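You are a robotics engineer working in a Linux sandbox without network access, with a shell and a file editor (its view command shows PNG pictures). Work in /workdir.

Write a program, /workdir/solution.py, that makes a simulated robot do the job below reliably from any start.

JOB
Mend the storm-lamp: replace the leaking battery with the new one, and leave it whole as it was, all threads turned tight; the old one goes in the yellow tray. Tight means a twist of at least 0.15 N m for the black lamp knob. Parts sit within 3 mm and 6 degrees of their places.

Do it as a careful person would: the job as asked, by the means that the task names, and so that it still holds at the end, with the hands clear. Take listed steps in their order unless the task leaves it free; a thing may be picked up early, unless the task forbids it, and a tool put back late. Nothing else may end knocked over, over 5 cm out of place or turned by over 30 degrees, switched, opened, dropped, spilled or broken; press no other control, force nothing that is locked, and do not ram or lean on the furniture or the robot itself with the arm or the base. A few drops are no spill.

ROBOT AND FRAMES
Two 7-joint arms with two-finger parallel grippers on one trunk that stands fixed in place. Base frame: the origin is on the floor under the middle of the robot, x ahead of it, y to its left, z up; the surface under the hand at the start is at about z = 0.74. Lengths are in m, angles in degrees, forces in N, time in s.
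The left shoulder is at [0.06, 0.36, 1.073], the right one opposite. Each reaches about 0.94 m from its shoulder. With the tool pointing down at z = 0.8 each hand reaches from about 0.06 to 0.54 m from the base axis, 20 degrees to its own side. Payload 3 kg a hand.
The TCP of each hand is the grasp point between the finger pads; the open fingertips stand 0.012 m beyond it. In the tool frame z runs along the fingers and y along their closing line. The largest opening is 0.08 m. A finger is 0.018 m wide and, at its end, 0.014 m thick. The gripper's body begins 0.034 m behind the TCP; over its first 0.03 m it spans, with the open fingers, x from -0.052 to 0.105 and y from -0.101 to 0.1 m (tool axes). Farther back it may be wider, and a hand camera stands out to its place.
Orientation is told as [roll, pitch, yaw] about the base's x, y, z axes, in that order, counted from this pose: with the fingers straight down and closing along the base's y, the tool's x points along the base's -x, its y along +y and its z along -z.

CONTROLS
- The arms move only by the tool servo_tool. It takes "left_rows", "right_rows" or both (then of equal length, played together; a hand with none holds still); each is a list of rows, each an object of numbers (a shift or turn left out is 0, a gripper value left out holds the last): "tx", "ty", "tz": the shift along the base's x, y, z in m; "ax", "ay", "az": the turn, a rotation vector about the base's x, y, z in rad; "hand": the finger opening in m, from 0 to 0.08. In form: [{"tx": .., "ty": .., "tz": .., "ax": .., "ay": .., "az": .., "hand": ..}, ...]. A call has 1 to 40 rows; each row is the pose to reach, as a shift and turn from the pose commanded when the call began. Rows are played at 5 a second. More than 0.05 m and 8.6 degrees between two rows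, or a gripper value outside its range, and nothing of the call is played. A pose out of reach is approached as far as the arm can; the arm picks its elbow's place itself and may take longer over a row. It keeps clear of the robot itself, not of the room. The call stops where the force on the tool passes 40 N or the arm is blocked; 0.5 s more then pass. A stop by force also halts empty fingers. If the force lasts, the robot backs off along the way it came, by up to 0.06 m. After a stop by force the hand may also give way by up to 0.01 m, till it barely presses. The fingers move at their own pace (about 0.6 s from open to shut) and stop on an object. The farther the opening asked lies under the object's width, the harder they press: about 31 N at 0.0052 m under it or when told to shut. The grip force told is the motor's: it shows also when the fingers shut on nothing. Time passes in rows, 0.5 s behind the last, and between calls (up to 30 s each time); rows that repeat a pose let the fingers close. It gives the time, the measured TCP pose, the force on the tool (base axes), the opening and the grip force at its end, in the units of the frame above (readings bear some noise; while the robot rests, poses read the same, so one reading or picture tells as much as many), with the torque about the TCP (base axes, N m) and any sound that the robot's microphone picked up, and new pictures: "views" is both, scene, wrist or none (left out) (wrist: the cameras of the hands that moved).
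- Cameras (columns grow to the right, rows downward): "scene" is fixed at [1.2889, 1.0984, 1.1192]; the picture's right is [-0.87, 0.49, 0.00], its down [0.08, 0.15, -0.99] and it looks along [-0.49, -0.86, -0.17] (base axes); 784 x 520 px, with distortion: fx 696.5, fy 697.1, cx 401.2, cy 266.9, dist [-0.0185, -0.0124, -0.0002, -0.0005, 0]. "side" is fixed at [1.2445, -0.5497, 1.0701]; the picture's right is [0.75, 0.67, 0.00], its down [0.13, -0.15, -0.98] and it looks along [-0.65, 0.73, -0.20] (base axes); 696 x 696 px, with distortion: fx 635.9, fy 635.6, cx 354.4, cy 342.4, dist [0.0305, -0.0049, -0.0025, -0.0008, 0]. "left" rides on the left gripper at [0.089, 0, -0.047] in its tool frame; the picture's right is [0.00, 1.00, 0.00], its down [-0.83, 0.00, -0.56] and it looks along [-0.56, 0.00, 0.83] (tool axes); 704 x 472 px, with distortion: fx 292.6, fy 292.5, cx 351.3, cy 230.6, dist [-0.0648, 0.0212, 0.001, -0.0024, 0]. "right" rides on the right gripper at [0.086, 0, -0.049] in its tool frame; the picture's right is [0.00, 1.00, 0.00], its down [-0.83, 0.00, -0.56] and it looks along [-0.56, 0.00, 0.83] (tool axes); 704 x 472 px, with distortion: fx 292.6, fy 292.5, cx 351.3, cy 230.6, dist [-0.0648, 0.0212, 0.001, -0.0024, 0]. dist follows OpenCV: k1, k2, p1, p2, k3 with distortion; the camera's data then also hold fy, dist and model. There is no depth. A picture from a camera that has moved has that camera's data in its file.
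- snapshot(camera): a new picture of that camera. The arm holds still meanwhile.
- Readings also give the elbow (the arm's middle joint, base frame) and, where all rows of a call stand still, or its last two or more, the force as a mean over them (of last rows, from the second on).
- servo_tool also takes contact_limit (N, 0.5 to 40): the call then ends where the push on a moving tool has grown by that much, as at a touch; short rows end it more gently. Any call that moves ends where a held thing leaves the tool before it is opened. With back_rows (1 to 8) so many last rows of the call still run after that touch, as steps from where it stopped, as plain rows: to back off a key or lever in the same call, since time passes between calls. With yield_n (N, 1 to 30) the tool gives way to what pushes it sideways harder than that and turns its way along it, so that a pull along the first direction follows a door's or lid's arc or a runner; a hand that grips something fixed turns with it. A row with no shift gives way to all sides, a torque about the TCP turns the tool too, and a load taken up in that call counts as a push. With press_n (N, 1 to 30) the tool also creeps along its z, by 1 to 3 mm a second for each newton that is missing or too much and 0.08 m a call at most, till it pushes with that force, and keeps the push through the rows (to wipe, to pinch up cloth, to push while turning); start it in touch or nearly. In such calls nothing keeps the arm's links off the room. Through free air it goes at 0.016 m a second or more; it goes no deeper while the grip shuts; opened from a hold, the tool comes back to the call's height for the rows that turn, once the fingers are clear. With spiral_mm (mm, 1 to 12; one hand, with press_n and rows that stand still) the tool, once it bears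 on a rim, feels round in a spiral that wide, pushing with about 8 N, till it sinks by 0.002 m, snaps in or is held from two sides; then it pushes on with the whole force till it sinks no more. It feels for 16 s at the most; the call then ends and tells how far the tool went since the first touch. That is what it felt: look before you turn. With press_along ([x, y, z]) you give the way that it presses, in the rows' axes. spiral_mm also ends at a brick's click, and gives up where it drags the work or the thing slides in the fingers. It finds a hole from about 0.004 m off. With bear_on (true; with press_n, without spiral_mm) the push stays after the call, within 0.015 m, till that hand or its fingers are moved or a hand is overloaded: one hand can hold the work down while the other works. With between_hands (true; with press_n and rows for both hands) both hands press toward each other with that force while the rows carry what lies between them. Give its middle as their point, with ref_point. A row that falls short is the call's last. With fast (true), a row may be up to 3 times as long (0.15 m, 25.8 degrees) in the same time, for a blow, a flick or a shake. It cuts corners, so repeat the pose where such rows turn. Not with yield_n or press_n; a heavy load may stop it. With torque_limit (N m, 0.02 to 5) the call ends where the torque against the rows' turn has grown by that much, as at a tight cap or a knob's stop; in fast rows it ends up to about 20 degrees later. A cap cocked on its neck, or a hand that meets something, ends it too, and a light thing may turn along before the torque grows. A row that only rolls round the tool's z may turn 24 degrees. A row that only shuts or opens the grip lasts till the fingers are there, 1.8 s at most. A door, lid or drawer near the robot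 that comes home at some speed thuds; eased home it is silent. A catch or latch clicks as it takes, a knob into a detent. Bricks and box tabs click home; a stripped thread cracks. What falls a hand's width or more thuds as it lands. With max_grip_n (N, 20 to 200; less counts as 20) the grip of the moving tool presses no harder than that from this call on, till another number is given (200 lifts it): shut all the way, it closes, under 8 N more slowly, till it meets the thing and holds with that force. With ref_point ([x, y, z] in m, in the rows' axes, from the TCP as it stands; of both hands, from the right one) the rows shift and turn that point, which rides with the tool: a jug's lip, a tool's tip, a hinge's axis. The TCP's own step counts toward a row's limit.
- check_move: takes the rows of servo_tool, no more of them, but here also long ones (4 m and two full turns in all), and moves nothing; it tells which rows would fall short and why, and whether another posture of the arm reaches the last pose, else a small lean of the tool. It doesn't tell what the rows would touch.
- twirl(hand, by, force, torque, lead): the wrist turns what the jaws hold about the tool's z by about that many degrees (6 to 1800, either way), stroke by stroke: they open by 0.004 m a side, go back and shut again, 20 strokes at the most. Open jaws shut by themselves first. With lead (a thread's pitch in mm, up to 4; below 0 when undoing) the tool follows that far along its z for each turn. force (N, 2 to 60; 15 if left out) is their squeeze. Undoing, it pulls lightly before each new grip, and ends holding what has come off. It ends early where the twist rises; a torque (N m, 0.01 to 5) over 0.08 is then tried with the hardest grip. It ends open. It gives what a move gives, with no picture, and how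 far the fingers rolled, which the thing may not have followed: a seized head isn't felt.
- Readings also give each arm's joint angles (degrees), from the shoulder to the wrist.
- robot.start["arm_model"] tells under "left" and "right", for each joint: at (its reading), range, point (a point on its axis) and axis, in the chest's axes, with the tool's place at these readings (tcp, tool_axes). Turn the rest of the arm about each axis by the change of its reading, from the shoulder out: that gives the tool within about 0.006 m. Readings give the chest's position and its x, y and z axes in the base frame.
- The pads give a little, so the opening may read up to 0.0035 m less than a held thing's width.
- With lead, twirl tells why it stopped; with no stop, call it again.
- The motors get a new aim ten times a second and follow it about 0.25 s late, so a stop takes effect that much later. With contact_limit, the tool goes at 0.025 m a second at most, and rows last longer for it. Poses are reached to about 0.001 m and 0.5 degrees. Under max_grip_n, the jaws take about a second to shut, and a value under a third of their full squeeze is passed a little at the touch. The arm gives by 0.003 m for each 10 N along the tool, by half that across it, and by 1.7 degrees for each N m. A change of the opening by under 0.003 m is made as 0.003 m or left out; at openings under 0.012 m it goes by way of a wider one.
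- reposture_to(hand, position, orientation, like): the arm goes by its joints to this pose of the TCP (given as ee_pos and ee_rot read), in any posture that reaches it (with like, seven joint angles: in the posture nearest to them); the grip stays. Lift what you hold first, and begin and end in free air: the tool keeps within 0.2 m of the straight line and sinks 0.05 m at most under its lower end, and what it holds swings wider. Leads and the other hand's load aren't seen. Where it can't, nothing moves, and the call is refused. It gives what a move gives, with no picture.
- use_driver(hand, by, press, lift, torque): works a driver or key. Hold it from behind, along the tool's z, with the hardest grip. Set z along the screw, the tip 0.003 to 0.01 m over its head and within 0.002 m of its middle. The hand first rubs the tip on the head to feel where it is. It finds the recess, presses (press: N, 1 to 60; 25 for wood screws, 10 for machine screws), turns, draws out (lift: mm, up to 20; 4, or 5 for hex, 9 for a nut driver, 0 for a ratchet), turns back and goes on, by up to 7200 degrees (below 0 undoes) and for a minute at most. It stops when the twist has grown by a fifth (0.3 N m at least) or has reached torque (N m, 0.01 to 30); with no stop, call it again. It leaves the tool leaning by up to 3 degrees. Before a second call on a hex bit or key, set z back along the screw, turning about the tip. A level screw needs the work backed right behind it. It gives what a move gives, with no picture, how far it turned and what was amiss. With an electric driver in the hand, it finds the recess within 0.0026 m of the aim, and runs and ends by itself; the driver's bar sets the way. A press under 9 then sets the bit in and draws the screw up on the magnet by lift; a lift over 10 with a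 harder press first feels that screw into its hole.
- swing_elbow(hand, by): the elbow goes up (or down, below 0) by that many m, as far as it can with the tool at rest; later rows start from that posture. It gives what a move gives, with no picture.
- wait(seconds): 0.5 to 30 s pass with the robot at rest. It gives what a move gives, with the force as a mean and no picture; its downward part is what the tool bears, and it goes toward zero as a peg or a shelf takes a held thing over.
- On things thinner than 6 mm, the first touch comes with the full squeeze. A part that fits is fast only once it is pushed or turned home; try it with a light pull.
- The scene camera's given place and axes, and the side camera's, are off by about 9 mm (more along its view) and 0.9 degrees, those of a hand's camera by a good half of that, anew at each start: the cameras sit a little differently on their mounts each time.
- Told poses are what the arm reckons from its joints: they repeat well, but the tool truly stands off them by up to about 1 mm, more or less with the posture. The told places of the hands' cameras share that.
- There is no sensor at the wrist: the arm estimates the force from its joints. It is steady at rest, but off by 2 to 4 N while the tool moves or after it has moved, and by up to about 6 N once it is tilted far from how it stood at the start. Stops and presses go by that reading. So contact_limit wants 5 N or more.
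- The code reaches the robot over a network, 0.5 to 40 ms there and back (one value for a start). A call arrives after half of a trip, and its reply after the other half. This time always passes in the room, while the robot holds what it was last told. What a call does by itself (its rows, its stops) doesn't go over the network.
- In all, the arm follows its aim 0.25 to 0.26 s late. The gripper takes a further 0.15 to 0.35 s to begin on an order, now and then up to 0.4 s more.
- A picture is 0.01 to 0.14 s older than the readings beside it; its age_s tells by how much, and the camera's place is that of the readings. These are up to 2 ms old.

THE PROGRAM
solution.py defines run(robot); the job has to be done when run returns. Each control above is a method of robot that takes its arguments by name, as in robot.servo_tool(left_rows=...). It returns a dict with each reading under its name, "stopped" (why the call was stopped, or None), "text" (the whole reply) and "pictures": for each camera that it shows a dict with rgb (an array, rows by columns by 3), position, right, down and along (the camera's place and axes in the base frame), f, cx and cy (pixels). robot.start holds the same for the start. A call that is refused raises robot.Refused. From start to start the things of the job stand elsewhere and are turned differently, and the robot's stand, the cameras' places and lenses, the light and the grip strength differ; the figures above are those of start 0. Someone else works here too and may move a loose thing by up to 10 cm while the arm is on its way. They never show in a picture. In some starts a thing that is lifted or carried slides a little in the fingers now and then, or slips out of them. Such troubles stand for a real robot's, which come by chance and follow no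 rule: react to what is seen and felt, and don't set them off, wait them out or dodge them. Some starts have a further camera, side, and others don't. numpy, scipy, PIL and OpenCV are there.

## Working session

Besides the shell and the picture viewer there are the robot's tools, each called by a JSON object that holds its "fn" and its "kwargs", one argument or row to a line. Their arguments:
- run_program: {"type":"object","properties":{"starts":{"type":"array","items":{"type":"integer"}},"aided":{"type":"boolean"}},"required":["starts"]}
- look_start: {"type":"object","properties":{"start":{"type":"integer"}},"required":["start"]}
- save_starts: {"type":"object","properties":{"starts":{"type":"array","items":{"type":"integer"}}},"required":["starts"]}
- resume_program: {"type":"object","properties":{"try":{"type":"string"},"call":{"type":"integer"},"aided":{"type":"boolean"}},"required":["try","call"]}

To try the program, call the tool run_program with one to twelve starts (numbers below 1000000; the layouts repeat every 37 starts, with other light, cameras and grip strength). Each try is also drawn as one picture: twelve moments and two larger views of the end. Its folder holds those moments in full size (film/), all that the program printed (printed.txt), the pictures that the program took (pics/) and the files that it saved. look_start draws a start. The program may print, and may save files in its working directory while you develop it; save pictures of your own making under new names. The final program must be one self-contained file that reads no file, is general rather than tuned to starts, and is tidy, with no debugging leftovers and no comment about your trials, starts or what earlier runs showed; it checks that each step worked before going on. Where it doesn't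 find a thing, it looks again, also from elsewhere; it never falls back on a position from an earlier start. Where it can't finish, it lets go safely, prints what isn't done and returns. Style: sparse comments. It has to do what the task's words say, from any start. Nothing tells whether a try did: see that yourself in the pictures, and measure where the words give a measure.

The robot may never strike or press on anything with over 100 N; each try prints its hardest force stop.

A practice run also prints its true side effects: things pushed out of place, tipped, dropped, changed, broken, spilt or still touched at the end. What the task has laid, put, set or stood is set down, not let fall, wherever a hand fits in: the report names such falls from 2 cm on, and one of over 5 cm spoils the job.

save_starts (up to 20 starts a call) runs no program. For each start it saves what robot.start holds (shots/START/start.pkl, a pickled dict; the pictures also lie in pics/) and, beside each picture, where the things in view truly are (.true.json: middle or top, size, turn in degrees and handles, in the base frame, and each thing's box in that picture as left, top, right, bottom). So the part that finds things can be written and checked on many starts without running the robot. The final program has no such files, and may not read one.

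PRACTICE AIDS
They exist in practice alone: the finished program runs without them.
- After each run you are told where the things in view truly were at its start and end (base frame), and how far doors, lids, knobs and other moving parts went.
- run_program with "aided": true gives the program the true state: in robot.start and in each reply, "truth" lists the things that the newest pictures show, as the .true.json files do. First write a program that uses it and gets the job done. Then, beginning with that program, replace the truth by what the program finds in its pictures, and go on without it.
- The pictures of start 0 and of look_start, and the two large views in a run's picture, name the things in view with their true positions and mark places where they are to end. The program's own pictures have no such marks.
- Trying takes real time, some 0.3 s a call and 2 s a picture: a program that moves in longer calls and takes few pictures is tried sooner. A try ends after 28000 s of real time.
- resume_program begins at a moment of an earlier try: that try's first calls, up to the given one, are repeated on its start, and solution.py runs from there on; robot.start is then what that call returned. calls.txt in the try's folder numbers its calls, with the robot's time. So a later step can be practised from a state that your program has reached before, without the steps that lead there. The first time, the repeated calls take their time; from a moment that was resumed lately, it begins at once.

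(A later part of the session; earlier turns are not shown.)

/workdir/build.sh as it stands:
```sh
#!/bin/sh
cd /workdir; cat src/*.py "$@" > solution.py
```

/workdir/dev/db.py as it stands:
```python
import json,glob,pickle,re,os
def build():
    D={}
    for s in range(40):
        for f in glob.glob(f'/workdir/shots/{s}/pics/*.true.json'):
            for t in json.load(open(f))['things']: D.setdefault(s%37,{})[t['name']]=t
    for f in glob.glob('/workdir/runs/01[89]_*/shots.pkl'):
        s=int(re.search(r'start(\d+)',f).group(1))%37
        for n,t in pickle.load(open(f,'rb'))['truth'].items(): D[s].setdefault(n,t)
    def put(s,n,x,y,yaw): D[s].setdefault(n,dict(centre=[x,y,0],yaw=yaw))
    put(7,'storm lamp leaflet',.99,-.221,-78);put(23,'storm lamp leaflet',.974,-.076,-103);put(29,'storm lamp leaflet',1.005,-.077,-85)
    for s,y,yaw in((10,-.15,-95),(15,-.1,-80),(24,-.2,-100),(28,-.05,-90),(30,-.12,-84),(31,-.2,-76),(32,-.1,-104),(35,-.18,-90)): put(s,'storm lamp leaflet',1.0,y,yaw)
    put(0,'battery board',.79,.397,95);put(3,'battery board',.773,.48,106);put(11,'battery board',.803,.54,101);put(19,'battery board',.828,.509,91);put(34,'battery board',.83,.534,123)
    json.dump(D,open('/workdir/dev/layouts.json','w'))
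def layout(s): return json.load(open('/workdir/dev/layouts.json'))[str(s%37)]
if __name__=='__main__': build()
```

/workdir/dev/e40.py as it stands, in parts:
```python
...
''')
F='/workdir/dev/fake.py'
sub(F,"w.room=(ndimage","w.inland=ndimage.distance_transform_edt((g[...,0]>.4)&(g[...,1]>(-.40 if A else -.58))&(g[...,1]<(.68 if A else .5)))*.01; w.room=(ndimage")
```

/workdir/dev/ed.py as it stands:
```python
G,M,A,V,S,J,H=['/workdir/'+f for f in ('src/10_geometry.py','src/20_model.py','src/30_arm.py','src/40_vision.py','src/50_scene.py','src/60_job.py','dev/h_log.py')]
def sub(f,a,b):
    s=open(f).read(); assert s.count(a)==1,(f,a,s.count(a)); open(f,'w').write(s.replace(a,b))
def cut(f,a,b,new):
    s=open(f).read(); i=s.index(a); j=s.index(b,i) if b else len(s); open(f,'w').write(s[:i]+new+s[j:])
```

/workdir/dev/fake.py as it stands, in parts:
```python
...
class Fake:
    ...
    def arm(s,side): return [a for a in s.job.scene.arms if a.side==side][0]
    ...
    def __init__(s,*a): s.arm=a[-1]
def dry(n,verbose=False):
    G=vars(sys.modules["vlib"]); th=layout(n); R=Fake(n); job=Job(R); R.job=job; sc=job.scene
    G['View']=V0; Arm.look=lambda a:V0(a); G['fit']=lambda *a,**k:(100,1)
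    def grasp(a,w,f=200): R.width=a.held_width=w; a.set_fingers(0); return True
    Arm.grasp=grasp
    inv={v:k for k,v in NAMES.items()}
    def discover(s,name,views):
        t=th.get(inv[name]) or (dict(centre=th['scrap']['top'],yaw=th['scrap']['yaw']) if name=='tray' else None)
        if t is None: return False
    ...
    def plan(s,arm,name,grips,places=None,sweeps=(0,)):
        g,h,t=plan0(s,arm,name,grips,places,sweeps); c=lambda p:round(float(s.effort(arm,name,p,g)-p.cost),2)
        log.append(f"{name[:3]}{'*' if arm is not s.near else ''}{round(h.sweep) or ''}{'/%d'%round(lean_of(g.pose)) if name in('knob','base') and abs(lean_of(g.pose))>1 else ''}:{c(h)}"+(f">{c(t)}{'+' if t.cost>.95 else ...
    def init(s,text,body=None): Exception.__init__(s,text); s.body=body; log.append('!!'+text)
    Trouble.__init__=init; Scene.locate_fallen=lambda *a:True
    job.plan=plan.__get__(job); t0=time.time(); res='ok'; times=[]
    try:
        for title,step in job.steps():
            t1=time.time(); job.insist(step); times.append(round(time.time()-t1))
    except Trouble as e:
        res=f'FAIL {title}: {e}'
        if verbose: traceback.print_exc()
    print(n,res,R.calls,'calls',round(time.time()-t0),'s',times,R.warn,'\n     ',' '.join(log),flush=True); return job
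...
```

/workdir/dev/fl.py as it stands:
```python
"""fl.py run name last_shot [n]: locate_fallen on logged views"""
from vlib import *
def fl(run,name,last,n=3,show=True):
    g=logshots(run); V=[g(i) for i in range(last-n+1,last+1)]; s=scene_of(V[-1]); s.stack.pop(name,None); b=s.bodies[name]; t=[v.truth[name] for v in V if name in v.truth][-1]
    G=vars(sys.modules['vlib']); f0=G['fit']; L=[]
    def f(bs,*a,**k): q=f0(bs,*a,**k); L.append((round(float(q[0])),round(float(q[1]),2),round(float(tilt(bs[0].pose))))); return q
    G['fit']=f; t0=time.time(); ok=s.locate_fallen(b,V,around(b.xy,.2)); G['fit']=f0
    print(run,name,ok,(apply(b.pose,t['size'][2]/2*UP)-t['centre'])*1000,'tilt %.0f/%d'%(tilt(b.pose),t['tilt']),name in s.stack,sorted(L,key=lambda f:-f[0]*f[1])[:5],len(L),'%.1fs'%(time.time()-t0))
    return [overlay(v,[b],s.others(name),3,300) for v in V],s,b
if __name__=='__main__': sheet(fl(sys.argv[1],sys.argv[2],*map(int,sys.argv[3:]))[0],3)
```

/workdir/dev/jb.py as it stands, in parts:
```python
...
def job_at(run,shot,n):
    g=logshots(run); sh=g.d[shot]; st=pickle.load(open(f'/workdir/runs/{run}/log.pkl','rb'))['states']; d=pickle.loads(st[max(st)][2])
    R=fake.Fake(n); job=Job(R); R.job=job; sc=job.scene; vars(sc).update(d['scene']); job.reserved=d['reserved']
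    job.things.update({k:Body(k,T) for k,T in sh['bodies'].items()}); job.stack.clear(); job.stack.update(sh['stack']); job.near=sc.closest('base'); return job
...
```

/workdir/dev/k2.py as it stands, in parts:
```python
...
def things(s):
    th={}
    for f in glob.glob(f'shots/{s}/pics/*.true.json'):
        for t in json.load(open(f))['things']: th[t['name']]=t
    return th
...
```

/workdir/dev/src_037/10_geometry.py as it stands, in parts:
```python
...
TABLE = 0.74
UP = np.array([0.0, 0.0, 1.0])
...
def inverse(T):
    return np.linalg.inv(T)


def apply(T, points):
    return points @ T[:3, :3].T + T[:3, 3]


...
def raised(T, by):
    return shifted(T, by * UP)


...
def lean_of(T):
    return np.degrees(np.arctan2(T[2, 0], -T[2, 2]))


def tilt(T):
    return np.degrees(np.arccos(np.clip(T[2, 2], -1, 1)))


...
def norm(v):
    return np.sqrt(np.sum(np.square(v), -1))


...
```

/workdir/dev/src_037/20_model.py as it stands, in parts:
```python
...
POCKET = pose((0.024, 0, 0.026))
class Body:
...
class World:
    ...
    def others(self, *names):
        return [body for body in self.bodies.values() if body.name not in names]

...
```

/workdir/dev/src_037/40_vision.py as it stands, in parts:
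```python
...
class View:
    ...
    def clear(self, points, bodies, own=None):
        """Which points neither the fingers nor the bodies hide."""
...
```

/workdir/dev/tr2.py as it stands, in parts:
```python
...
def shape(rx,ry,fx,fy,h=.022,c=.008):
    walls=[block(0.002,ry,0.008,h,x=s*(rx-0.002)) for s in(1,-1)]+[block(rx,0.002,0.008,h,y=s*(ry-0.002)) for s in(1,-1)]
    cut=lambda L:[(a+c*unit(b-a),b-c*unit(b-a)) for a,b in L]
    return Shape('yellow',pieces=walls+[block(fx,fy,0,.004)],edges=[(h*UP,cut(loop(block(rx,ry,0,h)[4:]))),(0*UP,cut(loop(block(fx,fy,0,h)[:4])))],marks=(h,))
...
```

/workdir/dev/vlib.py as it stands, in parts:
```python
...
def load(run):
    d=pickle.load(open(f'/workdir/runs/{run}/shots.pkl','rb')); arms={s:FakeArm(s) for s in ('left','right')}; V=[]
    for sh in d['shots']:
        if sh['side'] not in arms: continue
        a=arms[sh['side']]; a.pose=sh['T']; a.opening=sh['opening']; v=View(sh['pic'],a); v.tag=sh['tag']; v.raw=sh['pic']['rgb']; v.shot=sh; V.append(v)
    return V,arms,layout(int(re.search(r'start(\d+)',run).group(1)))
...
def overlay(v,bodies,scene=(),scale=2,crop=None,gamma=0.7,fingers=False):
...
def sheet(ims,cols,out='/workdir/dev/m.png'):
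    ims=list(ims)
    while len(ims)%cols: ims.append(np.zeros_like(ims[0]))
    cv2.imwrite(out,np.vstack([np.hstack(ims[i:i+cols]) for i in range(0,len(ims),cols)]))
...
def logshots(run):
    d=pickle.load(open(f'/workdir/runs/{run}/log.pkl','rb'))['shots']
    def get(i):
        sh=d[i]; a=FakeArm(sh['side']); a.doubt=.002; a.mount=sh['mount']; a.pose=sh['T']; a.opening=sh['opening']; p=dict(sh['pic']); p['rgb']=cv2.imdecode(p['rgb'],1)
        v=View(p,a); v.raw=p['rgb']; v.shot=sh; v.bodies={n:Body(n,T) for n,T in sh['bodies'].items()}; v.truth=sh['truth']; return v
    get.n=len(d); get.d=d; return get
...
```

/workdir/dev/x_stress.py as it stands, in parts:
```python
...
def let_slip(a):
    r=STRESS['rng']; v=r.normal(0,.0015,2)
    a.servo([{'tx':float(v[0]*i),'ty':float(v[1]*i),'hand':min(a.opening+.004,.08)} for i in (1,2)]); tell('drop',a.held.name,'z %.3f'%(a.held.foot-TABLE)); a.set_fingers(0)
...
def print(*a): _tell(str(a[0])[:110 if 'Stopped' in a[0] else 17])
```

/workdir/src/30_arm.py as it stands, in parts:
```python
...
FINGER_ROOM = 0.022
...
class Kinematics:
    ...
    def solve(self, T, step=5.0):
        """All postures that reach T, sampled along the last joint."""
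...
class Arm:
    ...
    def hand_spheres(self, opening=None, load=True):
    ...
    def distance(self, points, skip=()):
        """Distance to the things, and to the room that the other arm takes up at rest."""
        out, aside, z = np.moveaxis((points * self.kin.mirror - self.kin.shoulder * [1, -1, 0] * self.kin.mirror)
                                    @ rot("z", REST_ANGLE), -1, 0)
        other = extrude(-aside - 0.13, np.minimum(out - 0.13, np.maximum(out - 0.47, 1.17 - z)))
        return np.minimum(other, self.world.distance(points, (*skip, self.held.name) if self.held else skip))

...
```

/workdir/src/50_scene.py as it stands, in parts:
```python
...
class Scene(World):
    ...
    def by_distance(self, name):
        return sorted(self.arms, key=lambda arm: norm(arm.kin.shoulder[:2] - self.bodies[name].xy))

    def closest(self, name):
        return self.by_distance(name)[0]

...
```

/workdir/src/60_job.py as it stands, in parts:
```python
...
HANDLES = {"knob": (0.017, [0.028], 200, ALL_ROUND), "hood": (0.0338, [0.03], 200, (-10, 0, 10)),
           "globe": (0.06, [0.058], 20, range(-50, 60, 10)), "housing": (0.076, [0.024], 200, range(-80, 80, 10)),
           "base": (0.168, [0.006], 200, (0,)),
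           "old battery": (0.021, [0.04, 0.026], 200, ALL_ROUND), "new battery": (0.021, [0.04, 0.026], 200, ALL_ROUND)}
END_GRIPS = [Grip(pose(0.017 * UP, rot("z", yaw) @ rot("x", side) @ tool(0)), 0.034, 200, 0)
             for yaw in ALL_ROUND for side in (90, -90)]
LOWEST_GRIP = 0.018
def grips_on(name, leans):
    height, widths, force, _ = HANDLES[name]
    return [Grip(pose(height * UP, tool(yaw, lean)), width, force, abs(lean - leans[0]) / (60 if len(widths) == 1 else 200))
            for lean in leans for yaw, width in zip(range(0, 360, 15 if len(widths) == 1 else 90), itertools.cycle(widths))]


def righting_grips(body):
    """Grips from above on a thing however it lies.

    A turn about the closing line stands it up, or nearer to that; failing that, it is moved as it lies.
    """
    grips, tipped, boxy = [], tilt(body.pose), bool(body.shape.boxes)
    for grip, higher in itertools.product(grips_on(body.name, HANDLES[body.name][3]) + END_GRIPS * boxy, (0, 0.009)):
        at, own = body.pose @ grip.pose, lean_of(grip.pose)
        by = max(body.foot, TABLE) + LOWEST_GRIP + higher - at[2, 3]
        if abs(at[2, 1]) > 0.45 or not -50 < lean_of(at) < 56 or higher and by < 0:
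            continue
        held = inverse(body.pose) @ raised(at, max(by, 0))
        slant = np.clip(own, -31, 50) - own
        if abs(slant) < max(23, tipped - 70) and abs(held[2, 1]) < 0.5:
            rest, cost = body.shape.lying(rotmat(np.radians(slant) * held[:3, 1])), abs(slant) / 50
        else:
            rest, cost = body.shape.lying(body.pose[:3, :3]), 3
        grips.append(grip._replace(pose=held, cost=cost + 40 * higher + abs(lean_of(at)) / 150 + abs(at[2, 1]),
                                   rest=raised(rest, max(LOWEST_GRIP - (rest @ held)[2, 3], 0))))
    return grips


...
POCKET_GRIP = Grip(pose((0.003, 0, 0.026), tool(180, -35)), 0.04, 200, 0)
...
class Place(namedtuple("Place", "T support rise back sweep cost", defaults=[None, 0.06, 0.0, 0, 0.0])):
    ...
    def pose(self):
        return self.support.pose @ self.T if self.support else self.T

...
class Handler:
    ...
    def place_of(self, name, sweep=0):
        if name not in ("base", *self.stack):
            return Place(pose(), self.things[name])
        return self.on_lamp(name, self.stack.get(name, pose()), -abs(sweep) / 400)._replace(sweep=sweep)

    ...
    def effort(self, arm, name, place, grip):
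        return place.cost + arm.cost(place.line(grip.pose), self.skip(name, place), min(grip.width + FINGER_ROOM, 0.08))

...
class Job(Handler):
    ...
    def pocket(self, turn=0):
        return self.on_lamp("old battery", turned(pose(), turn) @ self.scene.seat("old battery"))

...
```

```bash
cd /workdir/dev && cat > e.py <<'E'
from fl import *
o,s,b=fl('038_start149','old battery',50,4)
g=logshots('038_start149'); ims=[]
for i in range(47,51):
    v=g(i); ims.append(overlay(v,[b,s.bodies['base'],s.bodies['pocket']],[],3,420))
sheet(ims,4)
print(inverse(s.bodies['pocket'].pose)@b.pose, b.foot-TABLE)
E
python e.py; grep -B4 -A3 -m1 "left the tool" ../runs/038_start149/log.txt | cut -c1-200
```

```text
038_start149 old battery True [ 0.12 -1.04 -0.56] tilt 73/71 False [(137, 0.86, 72), (136, 0.86, 73), (136, 0.86, 72), (136, 0.86, 72), (135, 0.86, 73)] 81 5.7s
[[ 1.   -0.    0.01  0.  ]
 [ 0.01  0.3  -0.95  0.01]
 [-0.    0.95  0.3   0.02]
 [ 0.    0.    0.    1.  ]] 0.025254695013516626
[224 379s] #44 track<seize  moved 0.2 old battery [-0.1 -0.5  0. ] yaw 0 tilt 0.0/0 (212, 0.72)
[227 385s] #45 confirm True moved 0.4 old battery [-0.1 -0.9  0. ] yaw 0 tilt 0.0/0 [(154, 0.68)]
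[229 387s] grasp True 0.04 0.04
[231 389s] lamp_rise 0.2 [(121, 0.62), (50, 0.28)]
[232 391s] glide<feel_way<withdraw row 9 (left hand): the held thing left the tool [] [0.773, 0.192, 0.8428] [-0.3, -34.5, -101.8] F [1.3, 0.9, -1.1] Tz -0.1 o 0.0138 
[232 391s] TROUBLE putting the old battery in the tray : the old battery slipped out of the fingers <  [0.77, 0.19, 0.84]
[246 417s] #50 fallen True 4 old battery [ 0.1 -1.  -0.6] yaw -1 tilt 72.6/71 False [(137, 0.86)] cpu 4
[246 417s] TROUBLE putting the old battery in the tray : the left arm can't move the old battery where it has to go <  [0.78, 0.28, 0.93]
```

View /workdir/dev/m.png

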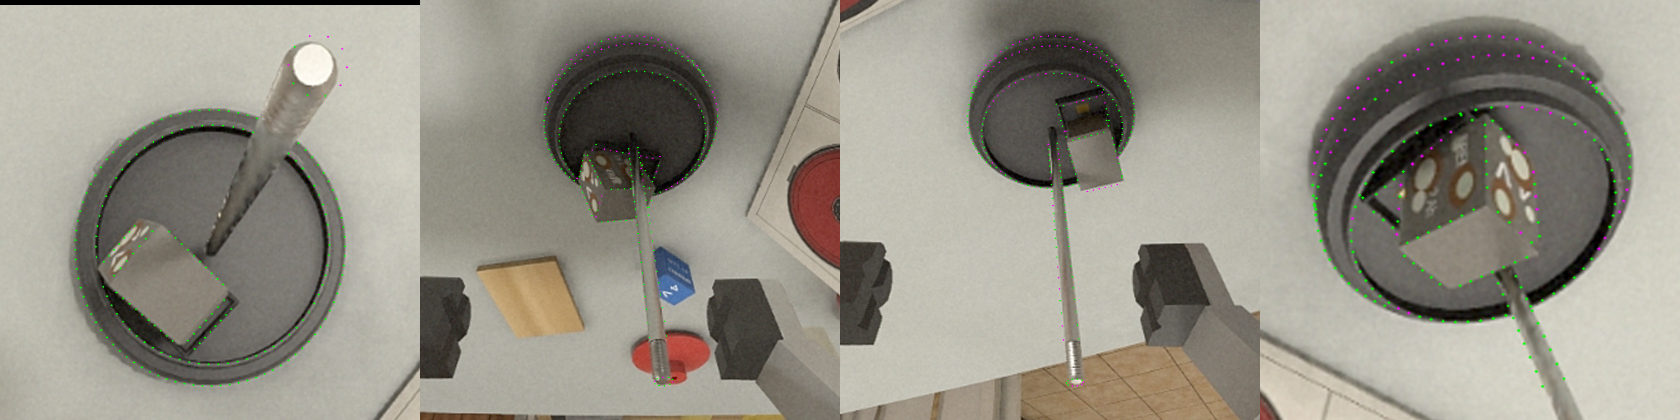

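```bash
cd /workdir/dev && cat > e.py <<'E'
from jb import *
job=job_at('038_start149',51,149); name='old battery'; b=job.things[name]; arm=job.near; job.scene.arm=arm
print(list(job.stack))
def gaps(T,w):
    sp=arm.hand_spheres(w+FINGER_ROOM); c=apply(T,sp[:,:3]); out={}
    for o in job.scene.others(name):
        d=o.distance(c)-sp[:,3]
        if d.min()<.008: out[o.name]=(round(1000*d.min()),int(d.argmin()))
    return out
print('pocket grip',gaps(job.pocket().pose@POCKET_GRIP.pose,.04))
for g in righting_grips(b):
    at=b.pose@g.pose; out=job.things['pocket'].pose[:3,0]
    if -at[:3,2]@out>.3: print(g.width,round(lean_of(at)),round(at[2,1],2),round(1000*(at[2,3]-TABLE)),gaps(at,g.width),len(arm.kin.solve(at)),round(float(job.effort(arm,name,job.place_of(name),g)),2))
E
python e.py
```

```text
['pocket']
pocket grip {'base': (7, 12)}
0.034 50 -0.3 49 {'base': (1, 14), 'pocket': (-5, 14)} 12 inf
0.034 50 -0.3 52 {'base': (4, 14), 'pocket': (-3, 14)} 12 inf
0.034 40 -0.3 49 {'base': (1, 14), 'pocket': (-5, 14)} 14 inf
0.034 40 -0.3 52 {'base': (3, 14), 'pocket': (-3, 14)} 14 inf
0.034 30 -0.3 49 {'base': (0, 14), 'pocket': (-5, 14)} 15 inf
0.034 30 -0.3 52 {'base': (3, 14), 'pocket': (-3, 14)} 15 inf
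0.034 20 -0.3 49 {'base': (0, 14), 'pocket': (-6, 14)} 16 inf
0.034 20 -0.3 52 {'base': (3, 14), 'pocket': (-4, 14)} 16 inf
0.034 -40 0.3 49 {'base': (1, 16), 'pocket': (-5, 16)} 14 inf
0.034 -40 0.3 52 {'base': (3, 16), 'pocket': (-3, 16)} 14 inf
0.034 -30 0.3 49 {'base': (0, 16), 'pocket': (-5, 16)} 15 inf
0.034 -30 0.3 52 {'base': (3, 12), 'pocket': (-3, 16)} 15 inf
0.034 -20 0.3 49 {'base': (-7, 12), 'pocket': (-6, 16)} 16 inf
0.034 -20 0.3 52 {'base': (-7, 12), 'pocket': (-4, 16)} 16 inf
```

```bash
cd /workdir/dev && python - <<'E'
from ed import *
sub('/workdir/dev/fake.py',"def dry(n,verbose=False):","def dry(n,verbose=False,until=None):")
sub('/workdir/dev/fake.py',"            t1=time.time(); job.insist","            if title==until: break\n            t1=time.time(); job.insist")
E
cat > mk_states.py <<'E'
import fake; from vlib import *
for n in map(int,sys.argv[1:]):
    job=fake.dry(n,until='putting the old battery in the tray'); s=job.scene
    pickle.dump(dict(scene={k:v for k,v in vars(s).items() if k not in('bodies','arms','arm','stack')},stack=dict(s.stack),bodies={k:b.pose for k,b in job.things.items()},near=job.near.side,reserved=job.reserved),open(f'/tmp/state{n}.pkl','wb'))
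E
(OMP_NUM_THREADS=1 python mk_states.py $(seq 0 2 36) > f0.txt 2>&1 &  OMP_NUM_THREADS=1 python mk_states.py $(seq 1 2 35) > f1.txt 2>&1; wait); grep -hc " ok " f0.txt f1.txt; grep -h "FAIL\|!!" f0.txt f1.txt | cut -c1-200; python -c "import mujoco" ; python -c "import pybullet"
```

```text
19
18Traceback (most recent call last):
  File "<string>", line 1, in <module>
    import pybullet
ModuleNotFoundError: No module named 'pybullet'
```

```bash
cd /workdir/dev && cat > drops.py <<'E'
"""resting poses (in the base's frame, pocket along +x) of a battery dropped over the pocket; own crude model"""
import mujoco,numpy as np,pickle
from scipy.spatial.transform import Rotation
ring=''.join(f'<geom type="box" size=".0015 .007 .0035" pos="{.0487*np.cos(a)} {.0487*np.sin(a)} .0295" euler="0 0 {np.degrees(a)}"/>' for a in np.arange(24)*np.pi/12)
walls=''.join(f'<geom type="box" size=".00075 .022 .004" pos="{.024+s*.0143} 0 .03"/><geom type="box" size=".015 .00075 .004" pos=".024 {s*.0213} .03"/>' for s in (1,-1))
m=mujoco.MjModel.from_xml_string(f'''<mujoco><option timestep=".0005" cone="elliptic"/><default><geom friction=".6" solref=".004 .6"/></default><worldbody><geom type="plane" size="1 1 1"/>
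<geom type="cylinder" size=".0587 .009" pos="0 0 .009"/><geom type="cylinder" size=".055 .013" pos="0 0 .013"/><geom type="cylinder" size=".003 .091" pos="0 0 .091"/>{ring}{walls}
<body><freejoint/><geom type="box" size=".013 .02 .017" pos="0 0 .017" mass=".06"/></body></worldbody></mujoco>''')
d=mujoco.MjData(m); rng=np.random.default_rng(0); out=[]
for k in range(300):
    mujoco.mj_resetData(m,d); d.qpos[:3]=[.024+abs(rng.normal(0,.002)),rng.normal(0,.003),.026+rng.uniform(.012,.07)]
    d.qpos[3:]=Rotation.from_rotvec(rng.normal(0,.1,3)).as_quat()[[3,0,1,2]]; d.qvel[:]=np.r_[rng.normal(0,.03,3),rng.normal(0,4,3)]
    mujoco.mj_step(m,d,3000); T=np.eye(4); T[:3,:3]=d.xmat[1].reshape(3,3); T[:3,3]=d.xpos[1]; out.append(T)
out=np.array(out); pickle.dump(out,open('/tmp/drops.pkl','wb'))
mid=out[:,:3,3]+.017*out[:,:3,2]; on=np.hypot(*mid[:,:2].T)<.06; t=np.degrees(np.arccos(np.clip(out[:,2,2],-1,1)))
print('on base',on.mean(),'seated',(on&(t<3)&(mid[:,2]<.045)).mean(),np.histogram(t[on],range(0,181,10))[0],np.histogram(t[~on],range(0,181,10))[0])
E
python drops.py && cat > rec.py <<'E'
from vlib import *
import fake
def job_of(n):
    d=pickle.load(open(f'/tmp/state{n}.pkl','rb')); R=fake.Fake(n); job=Job(R); R.job=job; sc=job.scene; vars(sc).update(d['scene']); job.reserved=d['reserved']
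    job.things.update({k:Body(k,T) for k,T in d['bodies'].items()}); job.stack.clear(); job.stack.update(d['stack']); job.near=sc.arm=sc.closest('base'); return job
if __name__=='__main__':
    D=pickle.load(open('/tmp/drops.pkl','rb')); res=[]; name='old battery'; t0=time.time()
    for k,T in list(enumerate(D))[int(sys.argv[1])::2]:
        mid=apply(T,.017*UP); on=norm(mid[:2])<.06
        if tilt(T)<3 and on and mid[2]<.045: continue
        job=job_of(k%37); job.stack.pop(name); b=job.things[name]; b.pose=job.things['pocket'].pose@inverse(POCKET)@T
        grips=righting_grips(b); here=job.place_of(name); c=np.inf
        for arm in job.scene.by_distance(name):
            c=min((g.cost+job.effort(arm,name,here,g) for g in grips),default=np.inf)
            if c<np.inf: break
        res.append((on,c<np.inf,c<3))
        if c==np.inf: print(k,'L',k%37,'on' if on else 'off',(mid*1000).round(),'tilt',round(tilt(T)),'z of axes',T[2,:3],'radial',T[0,:3])
    r=np.array(res); print('on',r[r[:,0]].sum(0),'off',(~r[:,0]).sum(),r[~r[:,0]].sum(0),time.time()-t0)
E
(OMP_NUM_THREADS=1 python rec.py 0 > f0.txt 2>&1 &  OMP_NUM_THREADS=1 python rec.py 1 > f1.txt 2>&1; wait); tail -n 1 f0.txt f1.txt; head -20 f0.txt
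```

```text
on base 0.8266666666666667 seated 0.0033333333333333335 [123  26  84   1   2   2   3   0   1   6   0   0   0   0   0   0   0   0] [ 0  0  0  0  0  0  0  0  9 15  0  0  0  0  0  0  0 28]
==> f0.txt <==
on [121 109  97] off 28 [ 0 24 12] 18.209710836410522

==> f1.txt <==
on [126 113 106] off 24 [ 0 23  8] 19.062040090560913
16 L 16 on [24. -5. 47.] tilt 14 z of axes [-0.   -0.25  0.97] radial [ 1. -0.  0.]
40 L 3 on [25.  8. 52.] tilt 29 z of axes [0.37 0.31 0.88] radial [ 0.9   0.13 -0.42]
48 L 11 on [28.  2. 50.] tilt 21 z of axes [0.25 0.25 0.94] radial [ 0.82  0.46 -0.34]
52 L 15 on [15.  4. 51.] tilt 0 z of axes [-0.  0.  1.] radial [ 0.98 -0.2   0.  ]
60 L 23 off [79.  5. 20.] tilt 90 z of axes [ 0. -1.  0.] radial [-0.88 -0.   -0.47]
78 L 4 on [24.  5. 47.] tilt 14 z of axes [0.   0.25 0.97] radial [ 1.   -0.01 -0.  ]
132 L 21 off [96. 66. 13.] tilt 90 z of axes [1. 0. 0.] radial [ 0.   -0.71 -0.71]
150 L 2 off [114. -48.  17.] tilt 180 z of axes [-0. -0. -1.] radial [ 0.43  0.9  -0.  ]
152 L 4 on [18.  0. 51.] tilt 0 z of axes [-0.  0.  1.] radial [ 0.96 -0.29  0.  ]
166 L 18 on [32.  2. 51.] tilt 33 z of axes [0.48 0.24 0.84] radial [ 0.79  0.3  -0.54]
186 L 1 on [24.  8. 51.] tilt 0 z of axes [0. 0. 1.] radial [ 0.94 -0.34 -0.  ]
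188 L 3 on [ 20. -27.  54.] tilt 88 z of axes [-0.03  1.    0.03] radial [-0.65 -0.   -0.76]
224 L 2 on [23. -5. 51.] tilt 0 z of axes [ 0. -0.  1.] radial [ 0.97  0.24 -0.  ]
252 L 30 off [83.  6. 20.] tilt 90 z of axes [0. 1. 0.] radial [-0.74  0.   -0.68]
258 L 36 on [31.  3. 51.] tilt 22 z of axes [0.29 0.23 0.93] radial [ 0.64  0.67 -0.37]
298 L 2 on [16. -3. 51.] tilt 0 z of axes [-0. -0.  1.] radial [0.97 0.26 0.  ]
on [121 109  97] off 28 [ 0 24 12] 18.209710836410522
```

```bash
cd /workdir/dev && cat > e45.py <<'E'
from ed import *
cut(J,"    grips, tipped, boxy = [], tilt","        slant = np.clip",'''    grips, tipped, boxy = [], tilt(body.pose), bool(body.shape.boxes)
    for grip, back in itertools.product(grips_on(body.name, HANDLES[body.name][3]) + END_GRIPS * boxy, (0, 0.007, 0.014)):
        at, own = body.pose @ grip.pose, lean_of(grip.pose)
        if abs(at[2, 1]) > 0.5 or not -50 < lean_of(at) < 56:
            continue
        at = raised(at, max(max(body.foot, TABLE) + LOWEST_GRIP - at[2, 3], 0)) @ pose(-back * UP)
        if back and body.distance(apply(at, 0.005 * UP + 0.3 * grip.width * np.eye(3)[1])) > -0.002:
            continue
        held = inverse(body.pose) @ at
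''')
sub(J,"cost + 40 * higher +","cost + 40 * back +")
E
python e45.py; (OMP_NUM_THREADS=1 python rec.py 0 > f0.txt 2>&1 &  OMP_NUM_THREADS=1 python rec.py 1 > f1.txt 2>&1; wait); cat f0.txt f1.txt; python e.py | tail -3
```

```text
48 L 11 on [28.  2. 50.] tilt 21 z of axes [0.25 0.25 0.94] radial [ 0.82  0.46 -0.34]
132 L 21 off [96. 66. 13.] tilt 90 z of axes [1. 0. 0.] radial [ 0.   -0.71 -0.71]
188 L 3 on [ 20. -27.  54.] tilt 88 z of axes [-0.03  1.    0.03] radial [-0.65 -0.   -0.76]
on [121 119 112] off 28 [ 0 27 12] 30.163522720336914
25 L 25 on [ 18. -35.  54.] tilt 92 z of axes [ 0.01  1.   -0.03] radial [0.94 0.   0.34]
181 L 33 on [ 14. -32.  54.] tilt 91 z of axes [-0.03  1.   -0.01] radial [ 0.35  0.   -0.94]
on [126 124 119] off 24 [ 0 24  8] 33.66689109802246
0.034 -20 0.3 49 {'base': (-7, 12), 'pocket': (-6, 16)} 16 inf
0.034 -20 0.3 56 {'base': (-4, 12), 'pocket': (0, 16)} 16 inf
0.034 -20 0.3 62 {'base': (-1, 12), 'pocket': (7, 16)} 16 inf
```

```bash
cd /workdir/dev && python e.py | grep -v inf; cd .. && ./build.sh dev/h_log.py
```

```text
['pocket']
pocket grip {'base': (7, 12)}
0.034 40 -0.3 60 {'pocket': (5, 14)} 14 0.73
0.034 30 -0.3 61 {'pocket': (6, 14)} 15 0.65
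0.034 20 -0.3 62 {'pocket': (7, 14)} 16 0.6
0.034 -40 0.3 60 {'pocket': (5, 16)} 14 0.73
0.034 -30 0.3 61 {'pocket': (6, 16)} 15 0.65
```

{"fn": "run_program", "kwargs": {
  "starts": [149,56,62],
  "aided": true
}}

```text
start 149: the program ran to its end; ended at 853 s after 543 calls; force stops 0; side effects: none; picture: runs/039_start149/film.png
truly, at the start (base frame, m): storm lamp base middle [0.765, 0.169, 0.831], turned 157.0 degrees; new battery middle [0.724, 0.32, 0.757], turned 49.0 degrees; red lamp housing middle [0.765, 0.169, 0.816], turned 157.0 degrees; frosted lamp globe middle [0.765, 0.169, 0.845], turned 157.0 degrees; red lamp hood middle [0.765, 0.169, 0.893], turned 157.0 degrees; black lamp knob middle [0.765, 0.169, 0.923], turned 157.0 degrees; scrap top [0.765, -0.222, 0.744], turned 80.0 degrees; small orange t-shirt middle [0.588, -0.296, 0.773], its own corners (two of the hem, then the upper outer ends) [[0.653, -0.29, 0.741], [0.605, -0.294, 0.741], [0.555, -0.196, 0.741], [0.642, -0.369, 0.741]], the middle of its top edge [0.508, -0.283, 0.742], 19% lying open; storm lamp leaflet middle [0.546, 0.057, 0.873], turned 85.0 degrees; yellow tray middle [0.765, -0.222, 0.751], turned 80.0 degrees
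truly, at the end (base frame, m): storm lamp base middle [0.769, 0.166, 0.831], turned 154.0 degrees; new battery middle [0.747, 0.177, 0.783], turned 155.0 degrees; red lamp housing middle [0.769, 0.166, 0.816], turned 153.0 degrees; frosted lamp globe middle [0.769, 0.165, 0.845], turned 149.0 degrees; red lamp hood middle [0.769, 0.166, 0.893], turned 153.0 degrees; black lamp knob middle [0.769, 0.166, 0.923], turned 32.0 degrees; leaking battery middle [0.764, -0.222, 0.761], turned -85.0 degrees; scrap top [0.765, -0.222, 0.744], turned 80.0 degrees
[535 841s] tight 0.04 0.20 0.25. 0.24. 0.27. 0.32. 0.38.
[543 853s] The lamp is whole
[543 853s] end cpu 53

start 56: the program ran to its end; ended at 928 s after 579 calls; force stops 0; side effects: none; picture: runs/039_start56/film.png
truly, at the start (base frame, m): storm lamp base middle [0.854, 0.3, 0.831], turned 133.0 degrees; new battery middle [0.911, 0.435, 0.757], turned 62.0 degrees; red lamp housing middle [0.854, 0.3, 0.816], turned 133.0 degrees; frosted lamp globe middle [0.854, 0.3, 0.845], turned 133.0 degrees; red lamp hood middle [0.854, 0.3, 0.893], turned 133.0 degrees; black lamp knob middle [0.854, 0.3, 0.923], turned 133.0 degrees; scrap top [0.833, -0.144, 0.744], turned 112.0 degrees; small orange t-shirt middle [0.638, -0.196, 0.773], its own corners (two of the hem, then the upper outer ends) [[0.703, -0.19, 0.741], [0.655, -0.194, 0.741], [0.605, -0.096, 0.741], [0.692, -0.269, 0.741]], the middle of its top edge [0.558, -0.183, 0.742], 19% lying open; storm lamp leaflet middle [0.535, 0.245, 0.873], turned 94.0 degrees; yellow tray middle [0.833, -0.144, 0.751], turned 112.0 degrees
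truly, at the end (base frame, m): storm lamp base middle [0.855, 0.302, 0.831], turned 129.0 degrees; new battery middle [0.84, 0.321, 0.783], turned 129.0 degrees; red lamp housing middle [0.856, 0.302, 0.816], turned 131.0 degrees; frosted lamp globe middle [0.855, 0.302, 0.845], turned 132.0 degrees; red lamp hood middle [0.854, 0.303, 0.893], turned 130.0 degrees; black lamp knob middle [0.855, 0.302, 0.923], turned -141.0 degrees; leaking battery middle [0.833, -0.141, 0.761], turned -7.0 degrees; scrap top [0.833, -0.144, 0.744], turned 112.0 degrees
[332 548s] TROUBLE putting the housing back : the housing slipped out of the fingers <  [0.6, 0.61, 0.89]
[342 562s] #73 fallen True 4 housing [-0.8 -0.   0. ] yaw -137 tilt 0.0/0 False [(500, 0.83)] cpu 1
[572 916s] tight 0.16 0.24 0.23. 0.31. 0.40. 0.34.
[579 928s] The lamp is whole
[579 928s] end cpu 71

start 62: the program ran to its end; ended at 933 s after 596 calls; force stops 0; side effects: none; picture: runs/039_start62/film.png
truly, at the start (base frame, m): storm lamp base middle [0.845, 0.21, 0.831], turned 134.0 degrees; new battery middle [0.814, 0.374, 0.765], turned -126.0 degrees; red lamp housing middle [0.845, 0.21, 0.816], turned 134.0 degrees; frosted lamp globe middle [0.845, 0.21, 0.845], turned 134.0 degrees; red lamp hood middle [0.845, 0.21, 0.893], turned 134.0 degrees; black lamp knob middle [0.845, 0.21, 0.923], turned 134.0 degrees; scrap top [0.802, -0.177, 0.744], turned 120.0 degrees; storm lamp leaflet middle [0.564, 0.138, 0.873], turned 98.0 degrees; small orange t-shirt middle [0.588, -0.246, 0.773], its own corners (two of the hem, then the upper outer ends) [[0.653, -0.24, 0.741], [0.605, -0.244, 0.741], [0.555, -0.146, 0.741], [0.642, -0.319, 0.741]], the middle of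 its top edge [0.508, -0.233, 0.742], 19% lying open; battery board middle [0.807, 0.436, 0.744], turned 68.0 degrees; yellow tray middle [0.802, -0.177, 0.751], turned 120.0 degrees
truly, at the end (base frame, m): storm lamp base middle [0.847, 0.209, 0.831], turned 133.0 degrees; new battery middle [0.83, 0.226, 0.783], turned 133.0 degrees; red lamp housing middle [0.846, 0.209, 0.816], turned 130.0 degrees; frosted lamp globe middle [0.847, 0.208, 0.845], turned 135.0 degrees; red lamp hood middle [0.847, 0.209, 0.893], turned 133.0 degrees; black lamp knob middle [0.847, 0.209, 0.923], turned 22.0 degrees; leaking battery middle [0.797, -0.177, 0.761], turned 179.0 degrees; scrap top [0.802, -0.177, 0.744], turned 120.0 degrees
[588 919s] tight 0.26 0.19. 0.39. 0.14. 0.42.
[596 933s] The lamp is whole
[596 933s] end cpu 58
```

```bash
cd /workdir && sed -i 's/v=r.normal(0,.0015,2)/v=r.normal(0,.003 if "battery" in a.held.name else .0015,2)/; s/^SEED,RATE,TRIES=.*/SEED,RATE,TRIES=1,1,6/' dev/x_stress.py && ./build.sh dev/h_log.py dev/x_stress.py
```

```text
(no output)
```

{"fn": "run_program", "kwargs": {
  "starts": [161,162,163,164,165,166,167,168],
  "aided": true
}}

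```text
start 161: the program ran to its end; ended at 691 s after 408 calls; force stops 0; side effects: none; picture: runs/040_start161/film.png
truly, at the start (base frame, m): storm lamp base middle [0.678, 0.076, 0.831], turned 112.0 degrees; new battery middle [0.783, 0.203, 0.757], turned -35.0 degrees; red lamp housing middle [0.678, 0.076, 0.816], turned 112.0 degrees; frosted lamp globe middle [0.678, 0.076, 0.845], turned 112.0 degrees; red lamp hood middle [0.678, 0.076, 0.893], turned 112.0 degrees; black lamp knob middle [0.678, 0.076, 0.923], turned 112.0 degrees; scrap top [0.783, -0.255, 0.744], turned 97.0 degrees; storm lamp leaflet middle [0.483, 0.089, 0.873], turned 90.0 degrees; small orange t-shirt middle [0.588, -0.346, 0.773], its own corners (two of the hem, then the upper outer ends) [[0.653, -0.34, 0.741], [0.605, -0.344, 0.741], [0.555, -0.246, 0.741], [0.642, -0.419, 0.741]], the middle of its top edge [0.508, -0.333, 0.742], 19% lying open; battery board middle [0.771, 0.318, 0.744], turned 120.0 degrees
truly, at the end (base frame, m): storm lamp base middle [0.677, 0.076, 0.831], turned 113.0 degrees; new battery middle [0.783, 0.203, 0.757], turned -35.0 degrees; red lamp housing middle [0.74, 0.5, 0.79], turned 102.0 degrees; frosted lamp globe middle [0.661, 0.299, 0.777], turned 114.0 degrees; red lamp hood middle [0.601, 0.419, 0.757], turned 114.0 degrees; black lamp knob middle [0.76, -0.038, 0.752], turned -8.0 degrees; leaking battery middle [0.603, 0.121, 0.753], turned -38.0 degrees; scrap top [0.783, -0.255, 0.744], turned 97.0 degrees
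[408 691s] Stopped because the left arm can't move the old battery where it has to go. Not done: putting the old battery

start 162: the program ran to its end; ended at 1487 s after 850 calls; force stops 0; side effects: none; picture: runs/040_start162/film.png
truly, at the start (base frame, m): storm lamp base middle [0.837, 0.275, 0.831], turned 57.0 degrees; new battery middle [0.868, 0.438, 0.757], turned -107.0 degrees; red lamp housing middle [0.837, 0.275, 0.816], turned 57.0 degrees; frosted lamp globe middle [0.837, 0.275, 0.845], turned 57.0 degrees; red lamp hood middle [0.837, 0.275, 0.893], turned 57.0 degrees; black lamp knob middle [0.837, 0.275, 0.923], turned 57.0 degrees; scrap top [0.825, -0.138, 0.744], turned 122.0 degrees; storm lamp leaflet middle [0.552, 0.302, 0.873], turned 88.0 degrees; small orange t-shirt middle [0.588, -0.196, 0.773], its own corners (two of the hem, then the upper outer ends) [[0.653, -0.19, 0.741], [0.605, -0.194, 0.741], [0.555, -0.096, 0.741], [0.642, -0.269, 0.741]], the middle of its top edge [0.508, -0.183, 0.742], 19% lying open; yellow tray middle [0.825, -0.138, 0.751], turned 122.0 degrees
truly, at the end (base frame, m): storm lamp base middle [0.838, 0.272, 0.831], turned 57.0 degrees; new battery middle [0.851, 0.292, 0.783], turned 57.0 degrees; red lamp housing middle [0.839, 0.272, 0.816], turned 58.0 degrees; frosted lamp globe middle [0.713, 0.477, 0.769], turned 160.0 degrees; red lamp hood middle [0.721, 0.18, 0.757], turned 57.0 degrees; black lamp knob middle [0.758, 0.102, 0.752], turned -112.0 degrees; leaking battery middle [0.827, -0.142, 0.761], turned 1.0 degrees; scrap top [0.825, -0.138, 0.744], turned 122.0 degrees
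[845 1487s] Stopped because the left arm can't move the globe where it has to go. Not done: putting the globe back, puttin

start 163: the program ran to its end; ended at 1756 s after 1025 calls; force stops 0; side effects: none; picture: runs/040_start163/film.png
truly, at the start (base frame, m): storm lamp base middle [0.736, -0.083, 0.831], turned -76.0 degrees; new battery middle [0.818, -0.218, 0.757], turned 35.0 degrees; red lamp housing middle [0.736, -0.083, 0.816], turned -76.0 degrees; frosted lamp globe middle [0.736, -0.083, 0.845], turned -76.0 degrees; red lamp hood middle [0.736, -0.083, 0.893], turned -76.0 degrees; black lamp knob middle [0.736, -0.083, 0.923], turned -76.0 degrees; scrap top [0.755, 0.32, 0.744], turned -107.0 degrees; yellow tray middle [0.755, 0.32, 0.751], turned -107.0 degrees; battery board middle [0.693, -0.291, 0.744], turned -53.0 degrees
truly, at the end (base frame, m): storm lamp base middle [0.73, -0.085, 0.831], turned -72.0 degrees; new battery middle [0.739, -0.108, 0.783], turned -72.0 degrees; red lamp housing middle [0.73, -0.084, 0.816], turned -70.0 degrees; frosted lamp globe middle [0.888, -0.164, 0.769], turned -6.0 degrees; red lamp hood middle [0.542, -0.201, 0.757], turned -50.0 degrees; black lamp knob middle [0.602, -0.1, 0.752], turned 63.0 degrees; leaking battery middle [0.756, 0.319, 0.761], turned 133.0 degrees; scrap top [0.755, 0.32, 0.744], turned -107.0 degrees
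[1025 1756s] Stopped because the right arm can't move the globe where it has to go. Not done: putting the globe back, putti

start 164: the program ran to its end; ended at 1944 s after 1136 calls; force stops 0; side effects: none; picture: runs/040_start164/film.png
truly, at the start (base frame, m): storm lamp base middle [0.8, 0.129, 0.831], turned 39.0 degrees; new battery middle [0.852, 0.529, 0.757], turned 133.0 degrees; red lamp housing middle [0.8, 0.129, 0.816], turned 39.0 degrees; frosted lamp globe middle [0.8, 0.129, 0.845], turned 39.0 degrees; red lamp hood middle [0.8, 0.129, 0.893], turned 39.0 degrees; black lamp knob middle [0.8, 0.129, 0.923], turned 39.0 degrees; scrap top [0.764, -0.167, 0.744], turned 59.0 degrees; storm lamp leaflet middle [0.584, 0.197, 0.873], turned 93.0 degrees; small orange t-shirt middle [0.588, -0.246, 0.773], its own corners (two of the hem, then the upper outer ends) [[0.653, -0.24, 0.741], [0.605, -0.244, 0.741], [0.555, -0.146, 0.741], [0.642, -0.319, 0.741]], the middle of its top edge [0.508, -0.233, 0.742], 19% lying open; yellow tray middle [0.764, -0.167, 0.751], turned 59.0 degrees; battery board middle [0.78, 0.414, 0.744], turned 101.0 degrees
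truly, at the end (base frame, m): storm lamp base middle [0.801, 0.126, 0.831], turned 41.0 degrees; new battery middle [0.819, 0.142, 0.783], turned 41.0 degrees; red lamp housing middle [0.801, 0.126, 0.816], turned 41.0 degrees; frosted lamp globe middle [0.801, 0.126, 0.845], turned -21.0 degrees; red lamp hood middle [0.801, 0.126, 0.893], turned 63.0 degrees; black lamp knob middle [0.801, 0.126, 0.923], turned 132.0 degrees; leaking battery middle [0.765, -0.169, 0.761], turned -121.0 degrees; scrap top [0.764, -0.167, 0.744], turned 59.0 degrees
[1133 1944s] The lamp is whole

start 165: the program ran to its end; ended at 1044 s after 613 calls; force stops 0; side effects: none; picture: runs/040_start165/film.png
truly, at the start (base frame, m): storm lamp base middle [0.747, 0.114, 0.831], turned 60.0 degrees; new battery middle [0.86, 0.361, 0.765], turned 32.0 degrees; red lamp housing middle [0.747, 0.114, 0.816], turned 60.0 degrees; frosted lamp globe middle [0.747, 0.114, 0.845], turned 60.0 degrees; red lamp hood middle [0.747, 0.114, 0.893], turned 60.0 degrees; black lamp knob middle [0.747, 0.114, 0.923], turned 60.0 degrees; scrap top [0.802, -0.255, 0.744], turned 92.0 degrees; small orange t-shirt middle [0.588, -0.346, 0.773], its own corners (two of the hem, then the upper outer ends) [[0.653, -0.34, 0.741], [0.605, -0.344, 0.741], [0.555, -0.246, 0.741], [0.642, -0.419, 0.741]], the middle of its top edge [0.508, -0.333, 0.742], 19% lying open; storm lamp leaflet middle [0.507, 0.017, 0.873], turned 86.0 degrees; yellow tray middle [0.802, -0.255, 0.751], turned 92.0 degrees
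truly, at the end (base frame, m): storm lamp base middle [0.748, 0.114, 0.831], turned 59.0 degrees; new battery middle [0.76, 0.134, 0.783], turned 59.0 degrees; red lamp housing middle [0.782, 0.435, 0.778], turned 62.0 degrees; frosted lamp globe middle [0.694, 0.417, 0.777], turned 67.0 degrees; red lamp hood middle [0.561, 0.34, 0.757], turned 102.0 degrees; black lamp knob middle [0.681, 0.3, 0.752], turned 16.0 degrees; leaking battery middle [0.803, -0.256, 0.761], turned -117.0 degrees; scrap top [0.802, -0.255, 0.744], turned 92.0 degrees
[613 1044s] Stopped because the left arm can't move the housing where it has to go. Not done: putting the housing back, pu

start 166: the program ran to its end; ended at 1289 s after 756 calls; force stops 0; side effects: none; picture: runs/040_start166/film.png
truly, at the start (base frame, m): storm lamp base middle [0.686, -0.114, 0.831], turned -126.0 degrees; new battery middle [0.728, -0.36, 0.762], turned 5.0 degrees; red lamp housing middle [0.686, -0.114, 0.816], turned -126.0 degrees; frosted lamp globe middle [0.686, -0.114, 0.845], turned -126.0 degrees; red lamp hood middle [0.686, -0.114, 0.893], turned -126.0 degrees; black lamp knob middle [0.686, -0.114, 0.923], turned -126.0 degrees; scrap top [0.738, 0.106, 0.744], turned -84.0 degrees; yellow tray middle [0.738, 0.106, 0.751], turned -84.0 degrees; battery board middle [0.77, -0.421, 0.744], turned -60.0 degrees
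truly, at the end (base frame, m): 
[756 1289s] Stopped because the right arm can't move the hood where it has to go. Not done: putting the hood back, putting

start 167: the program ran to its end; ended at 1858 s after 1089 calls; force stops 0; side effects: none; picture: runs/040_start167/film.png
truly, at the start (base frame, m): storm lamp base middle [0.854, 0.3, 0.831], turned 133.0 degrees; new battery middle [0.911, 0.435, 0.757], turned 62.0 degrees; red lamp housing middle [0.854, 0.3, 0.816], turned 133.0 degrees; frosted lamp globe middle [0.854, 0.3, 0.845], turned 133.0 degrees; red lamp hood middle [0.854, 0.3, 0.893], turned 133.0 degrees; black lamp knob middle [0.854, 0.3, 0.923], turned 133.0 degrees; scrap top [0.833, -0.144, 0.744], turned 112.0 degrees; small orange t-shirt middle [0.638, -0.196, 0.773], its own corners (two of the hem, then the upper outer ends) [[0.703, -0.19, 0.741], [0.655, -0.194, 0.741], [0.605, -0.096, 0.741], [0.692, -0.269, 0.741]], the middle of its top edge [0.558, -0.183, 0.742], 19% lying open; storm lamp leaflet middle [0.535, 0.245, 0.873], turned 94.0 degrees; yellow tray middle [0.833, -0.144, 0.751], turned 112.0 degrees
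truly, at the end (base frame, m): storm lamp base middle [0.858, 0.301, 0.831], turned 122.0 degrees; new battery middle [0.846, 0.321, 0.783], turned 122.0 degrees; red lamp housing middle [0.858, 0.301, 0.816], turned 128.0 degrees; frosted lamp globe middle [0.858, 0.301, 0.845], turned -143.0 degrees; red lamp hood middle [0.857, 0.301, 0.893], turned 156.0 degrees; black lamp knob middle [0.858, 0.301, 0.923], turned 24.0 degrees; leaking battery middle [0.834, -0.145, 0.761], turned 97.0 degrees; scrap top [0.833, -0.144, 0.744], turned 112.0 degrees
[1089 1858s] The lamp is whole

start 168: the program ran to its end; ended at 1182 s after 712 calls; force stops 0; side effects: none; picture: runs/040_start168/film.png
truly, at the start (base frame, m): storm lamp base middle [0.736, 0.19, 0.831], turned 130.0 degrees; new battery middle [0.87, 0.38, 0.757], turned 60.0 degrees; red lamp housing middle [0.736, 0.19, 0.816], turned 130.0 degrees; frosted lamp globe middle [0.736, 0.19, 0.845], turned 130.0 degrees; red lamp hood middle [0.736, 0.19, 0.893], turned 130.0 degrees; black lamp knob middle [0.736, 0.19, 0.923], turned 130.0 degrees; scrap top [0.83, -0.168, 0.744], turned 92.0 degrees; storm lamp leaflet middle [0.486, 0.207, 0.873], turned 90.0 degrees; small orange t-shirt middle [0.588, -0.246, 0.773], its own corners (two of the hem, then the upper outer ends) [[0.653, -0.24, 0.741], [0.605, -0.244, 0.741], [0.555, -0.146, 0.741], [0.642, -0.319, 0.741]], the middle of its top edge [0.508, -0.233, 0.742], 19% lying open; battery board middle [0.779, 0.352, 0.744], turned 90.0 degrees
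truly, at the end (base frame, m): storm lamp base middle [0.735, 0.189, 0.831], turned 131.0 degrees; new battery middle [0.72, 0.208, 0.783], turned 131.0 degrees; red lamp housing middle [0.736, 0.188, 0.816], turned 129.0 degrees; frosted lamp globe middle [0.736, 0.188, 0.845], turned 130.0 degrees; red lamp hood middle [0.933, 0.167, 0.757], turned 154.0 degrees; black lamp knob middle [0.66, 0.38, 0.752], turned 41.0 degrees; leaking battery middle [0.83, -0.167, 0.761], turned 32.0 degrees; scrap top [0.83, -0.168, 0.744], turned 92.0 degrees
[712 1182s] Stopped because the left arm can't move the hood where it has to go. Not done: putting the hood back, putting
```

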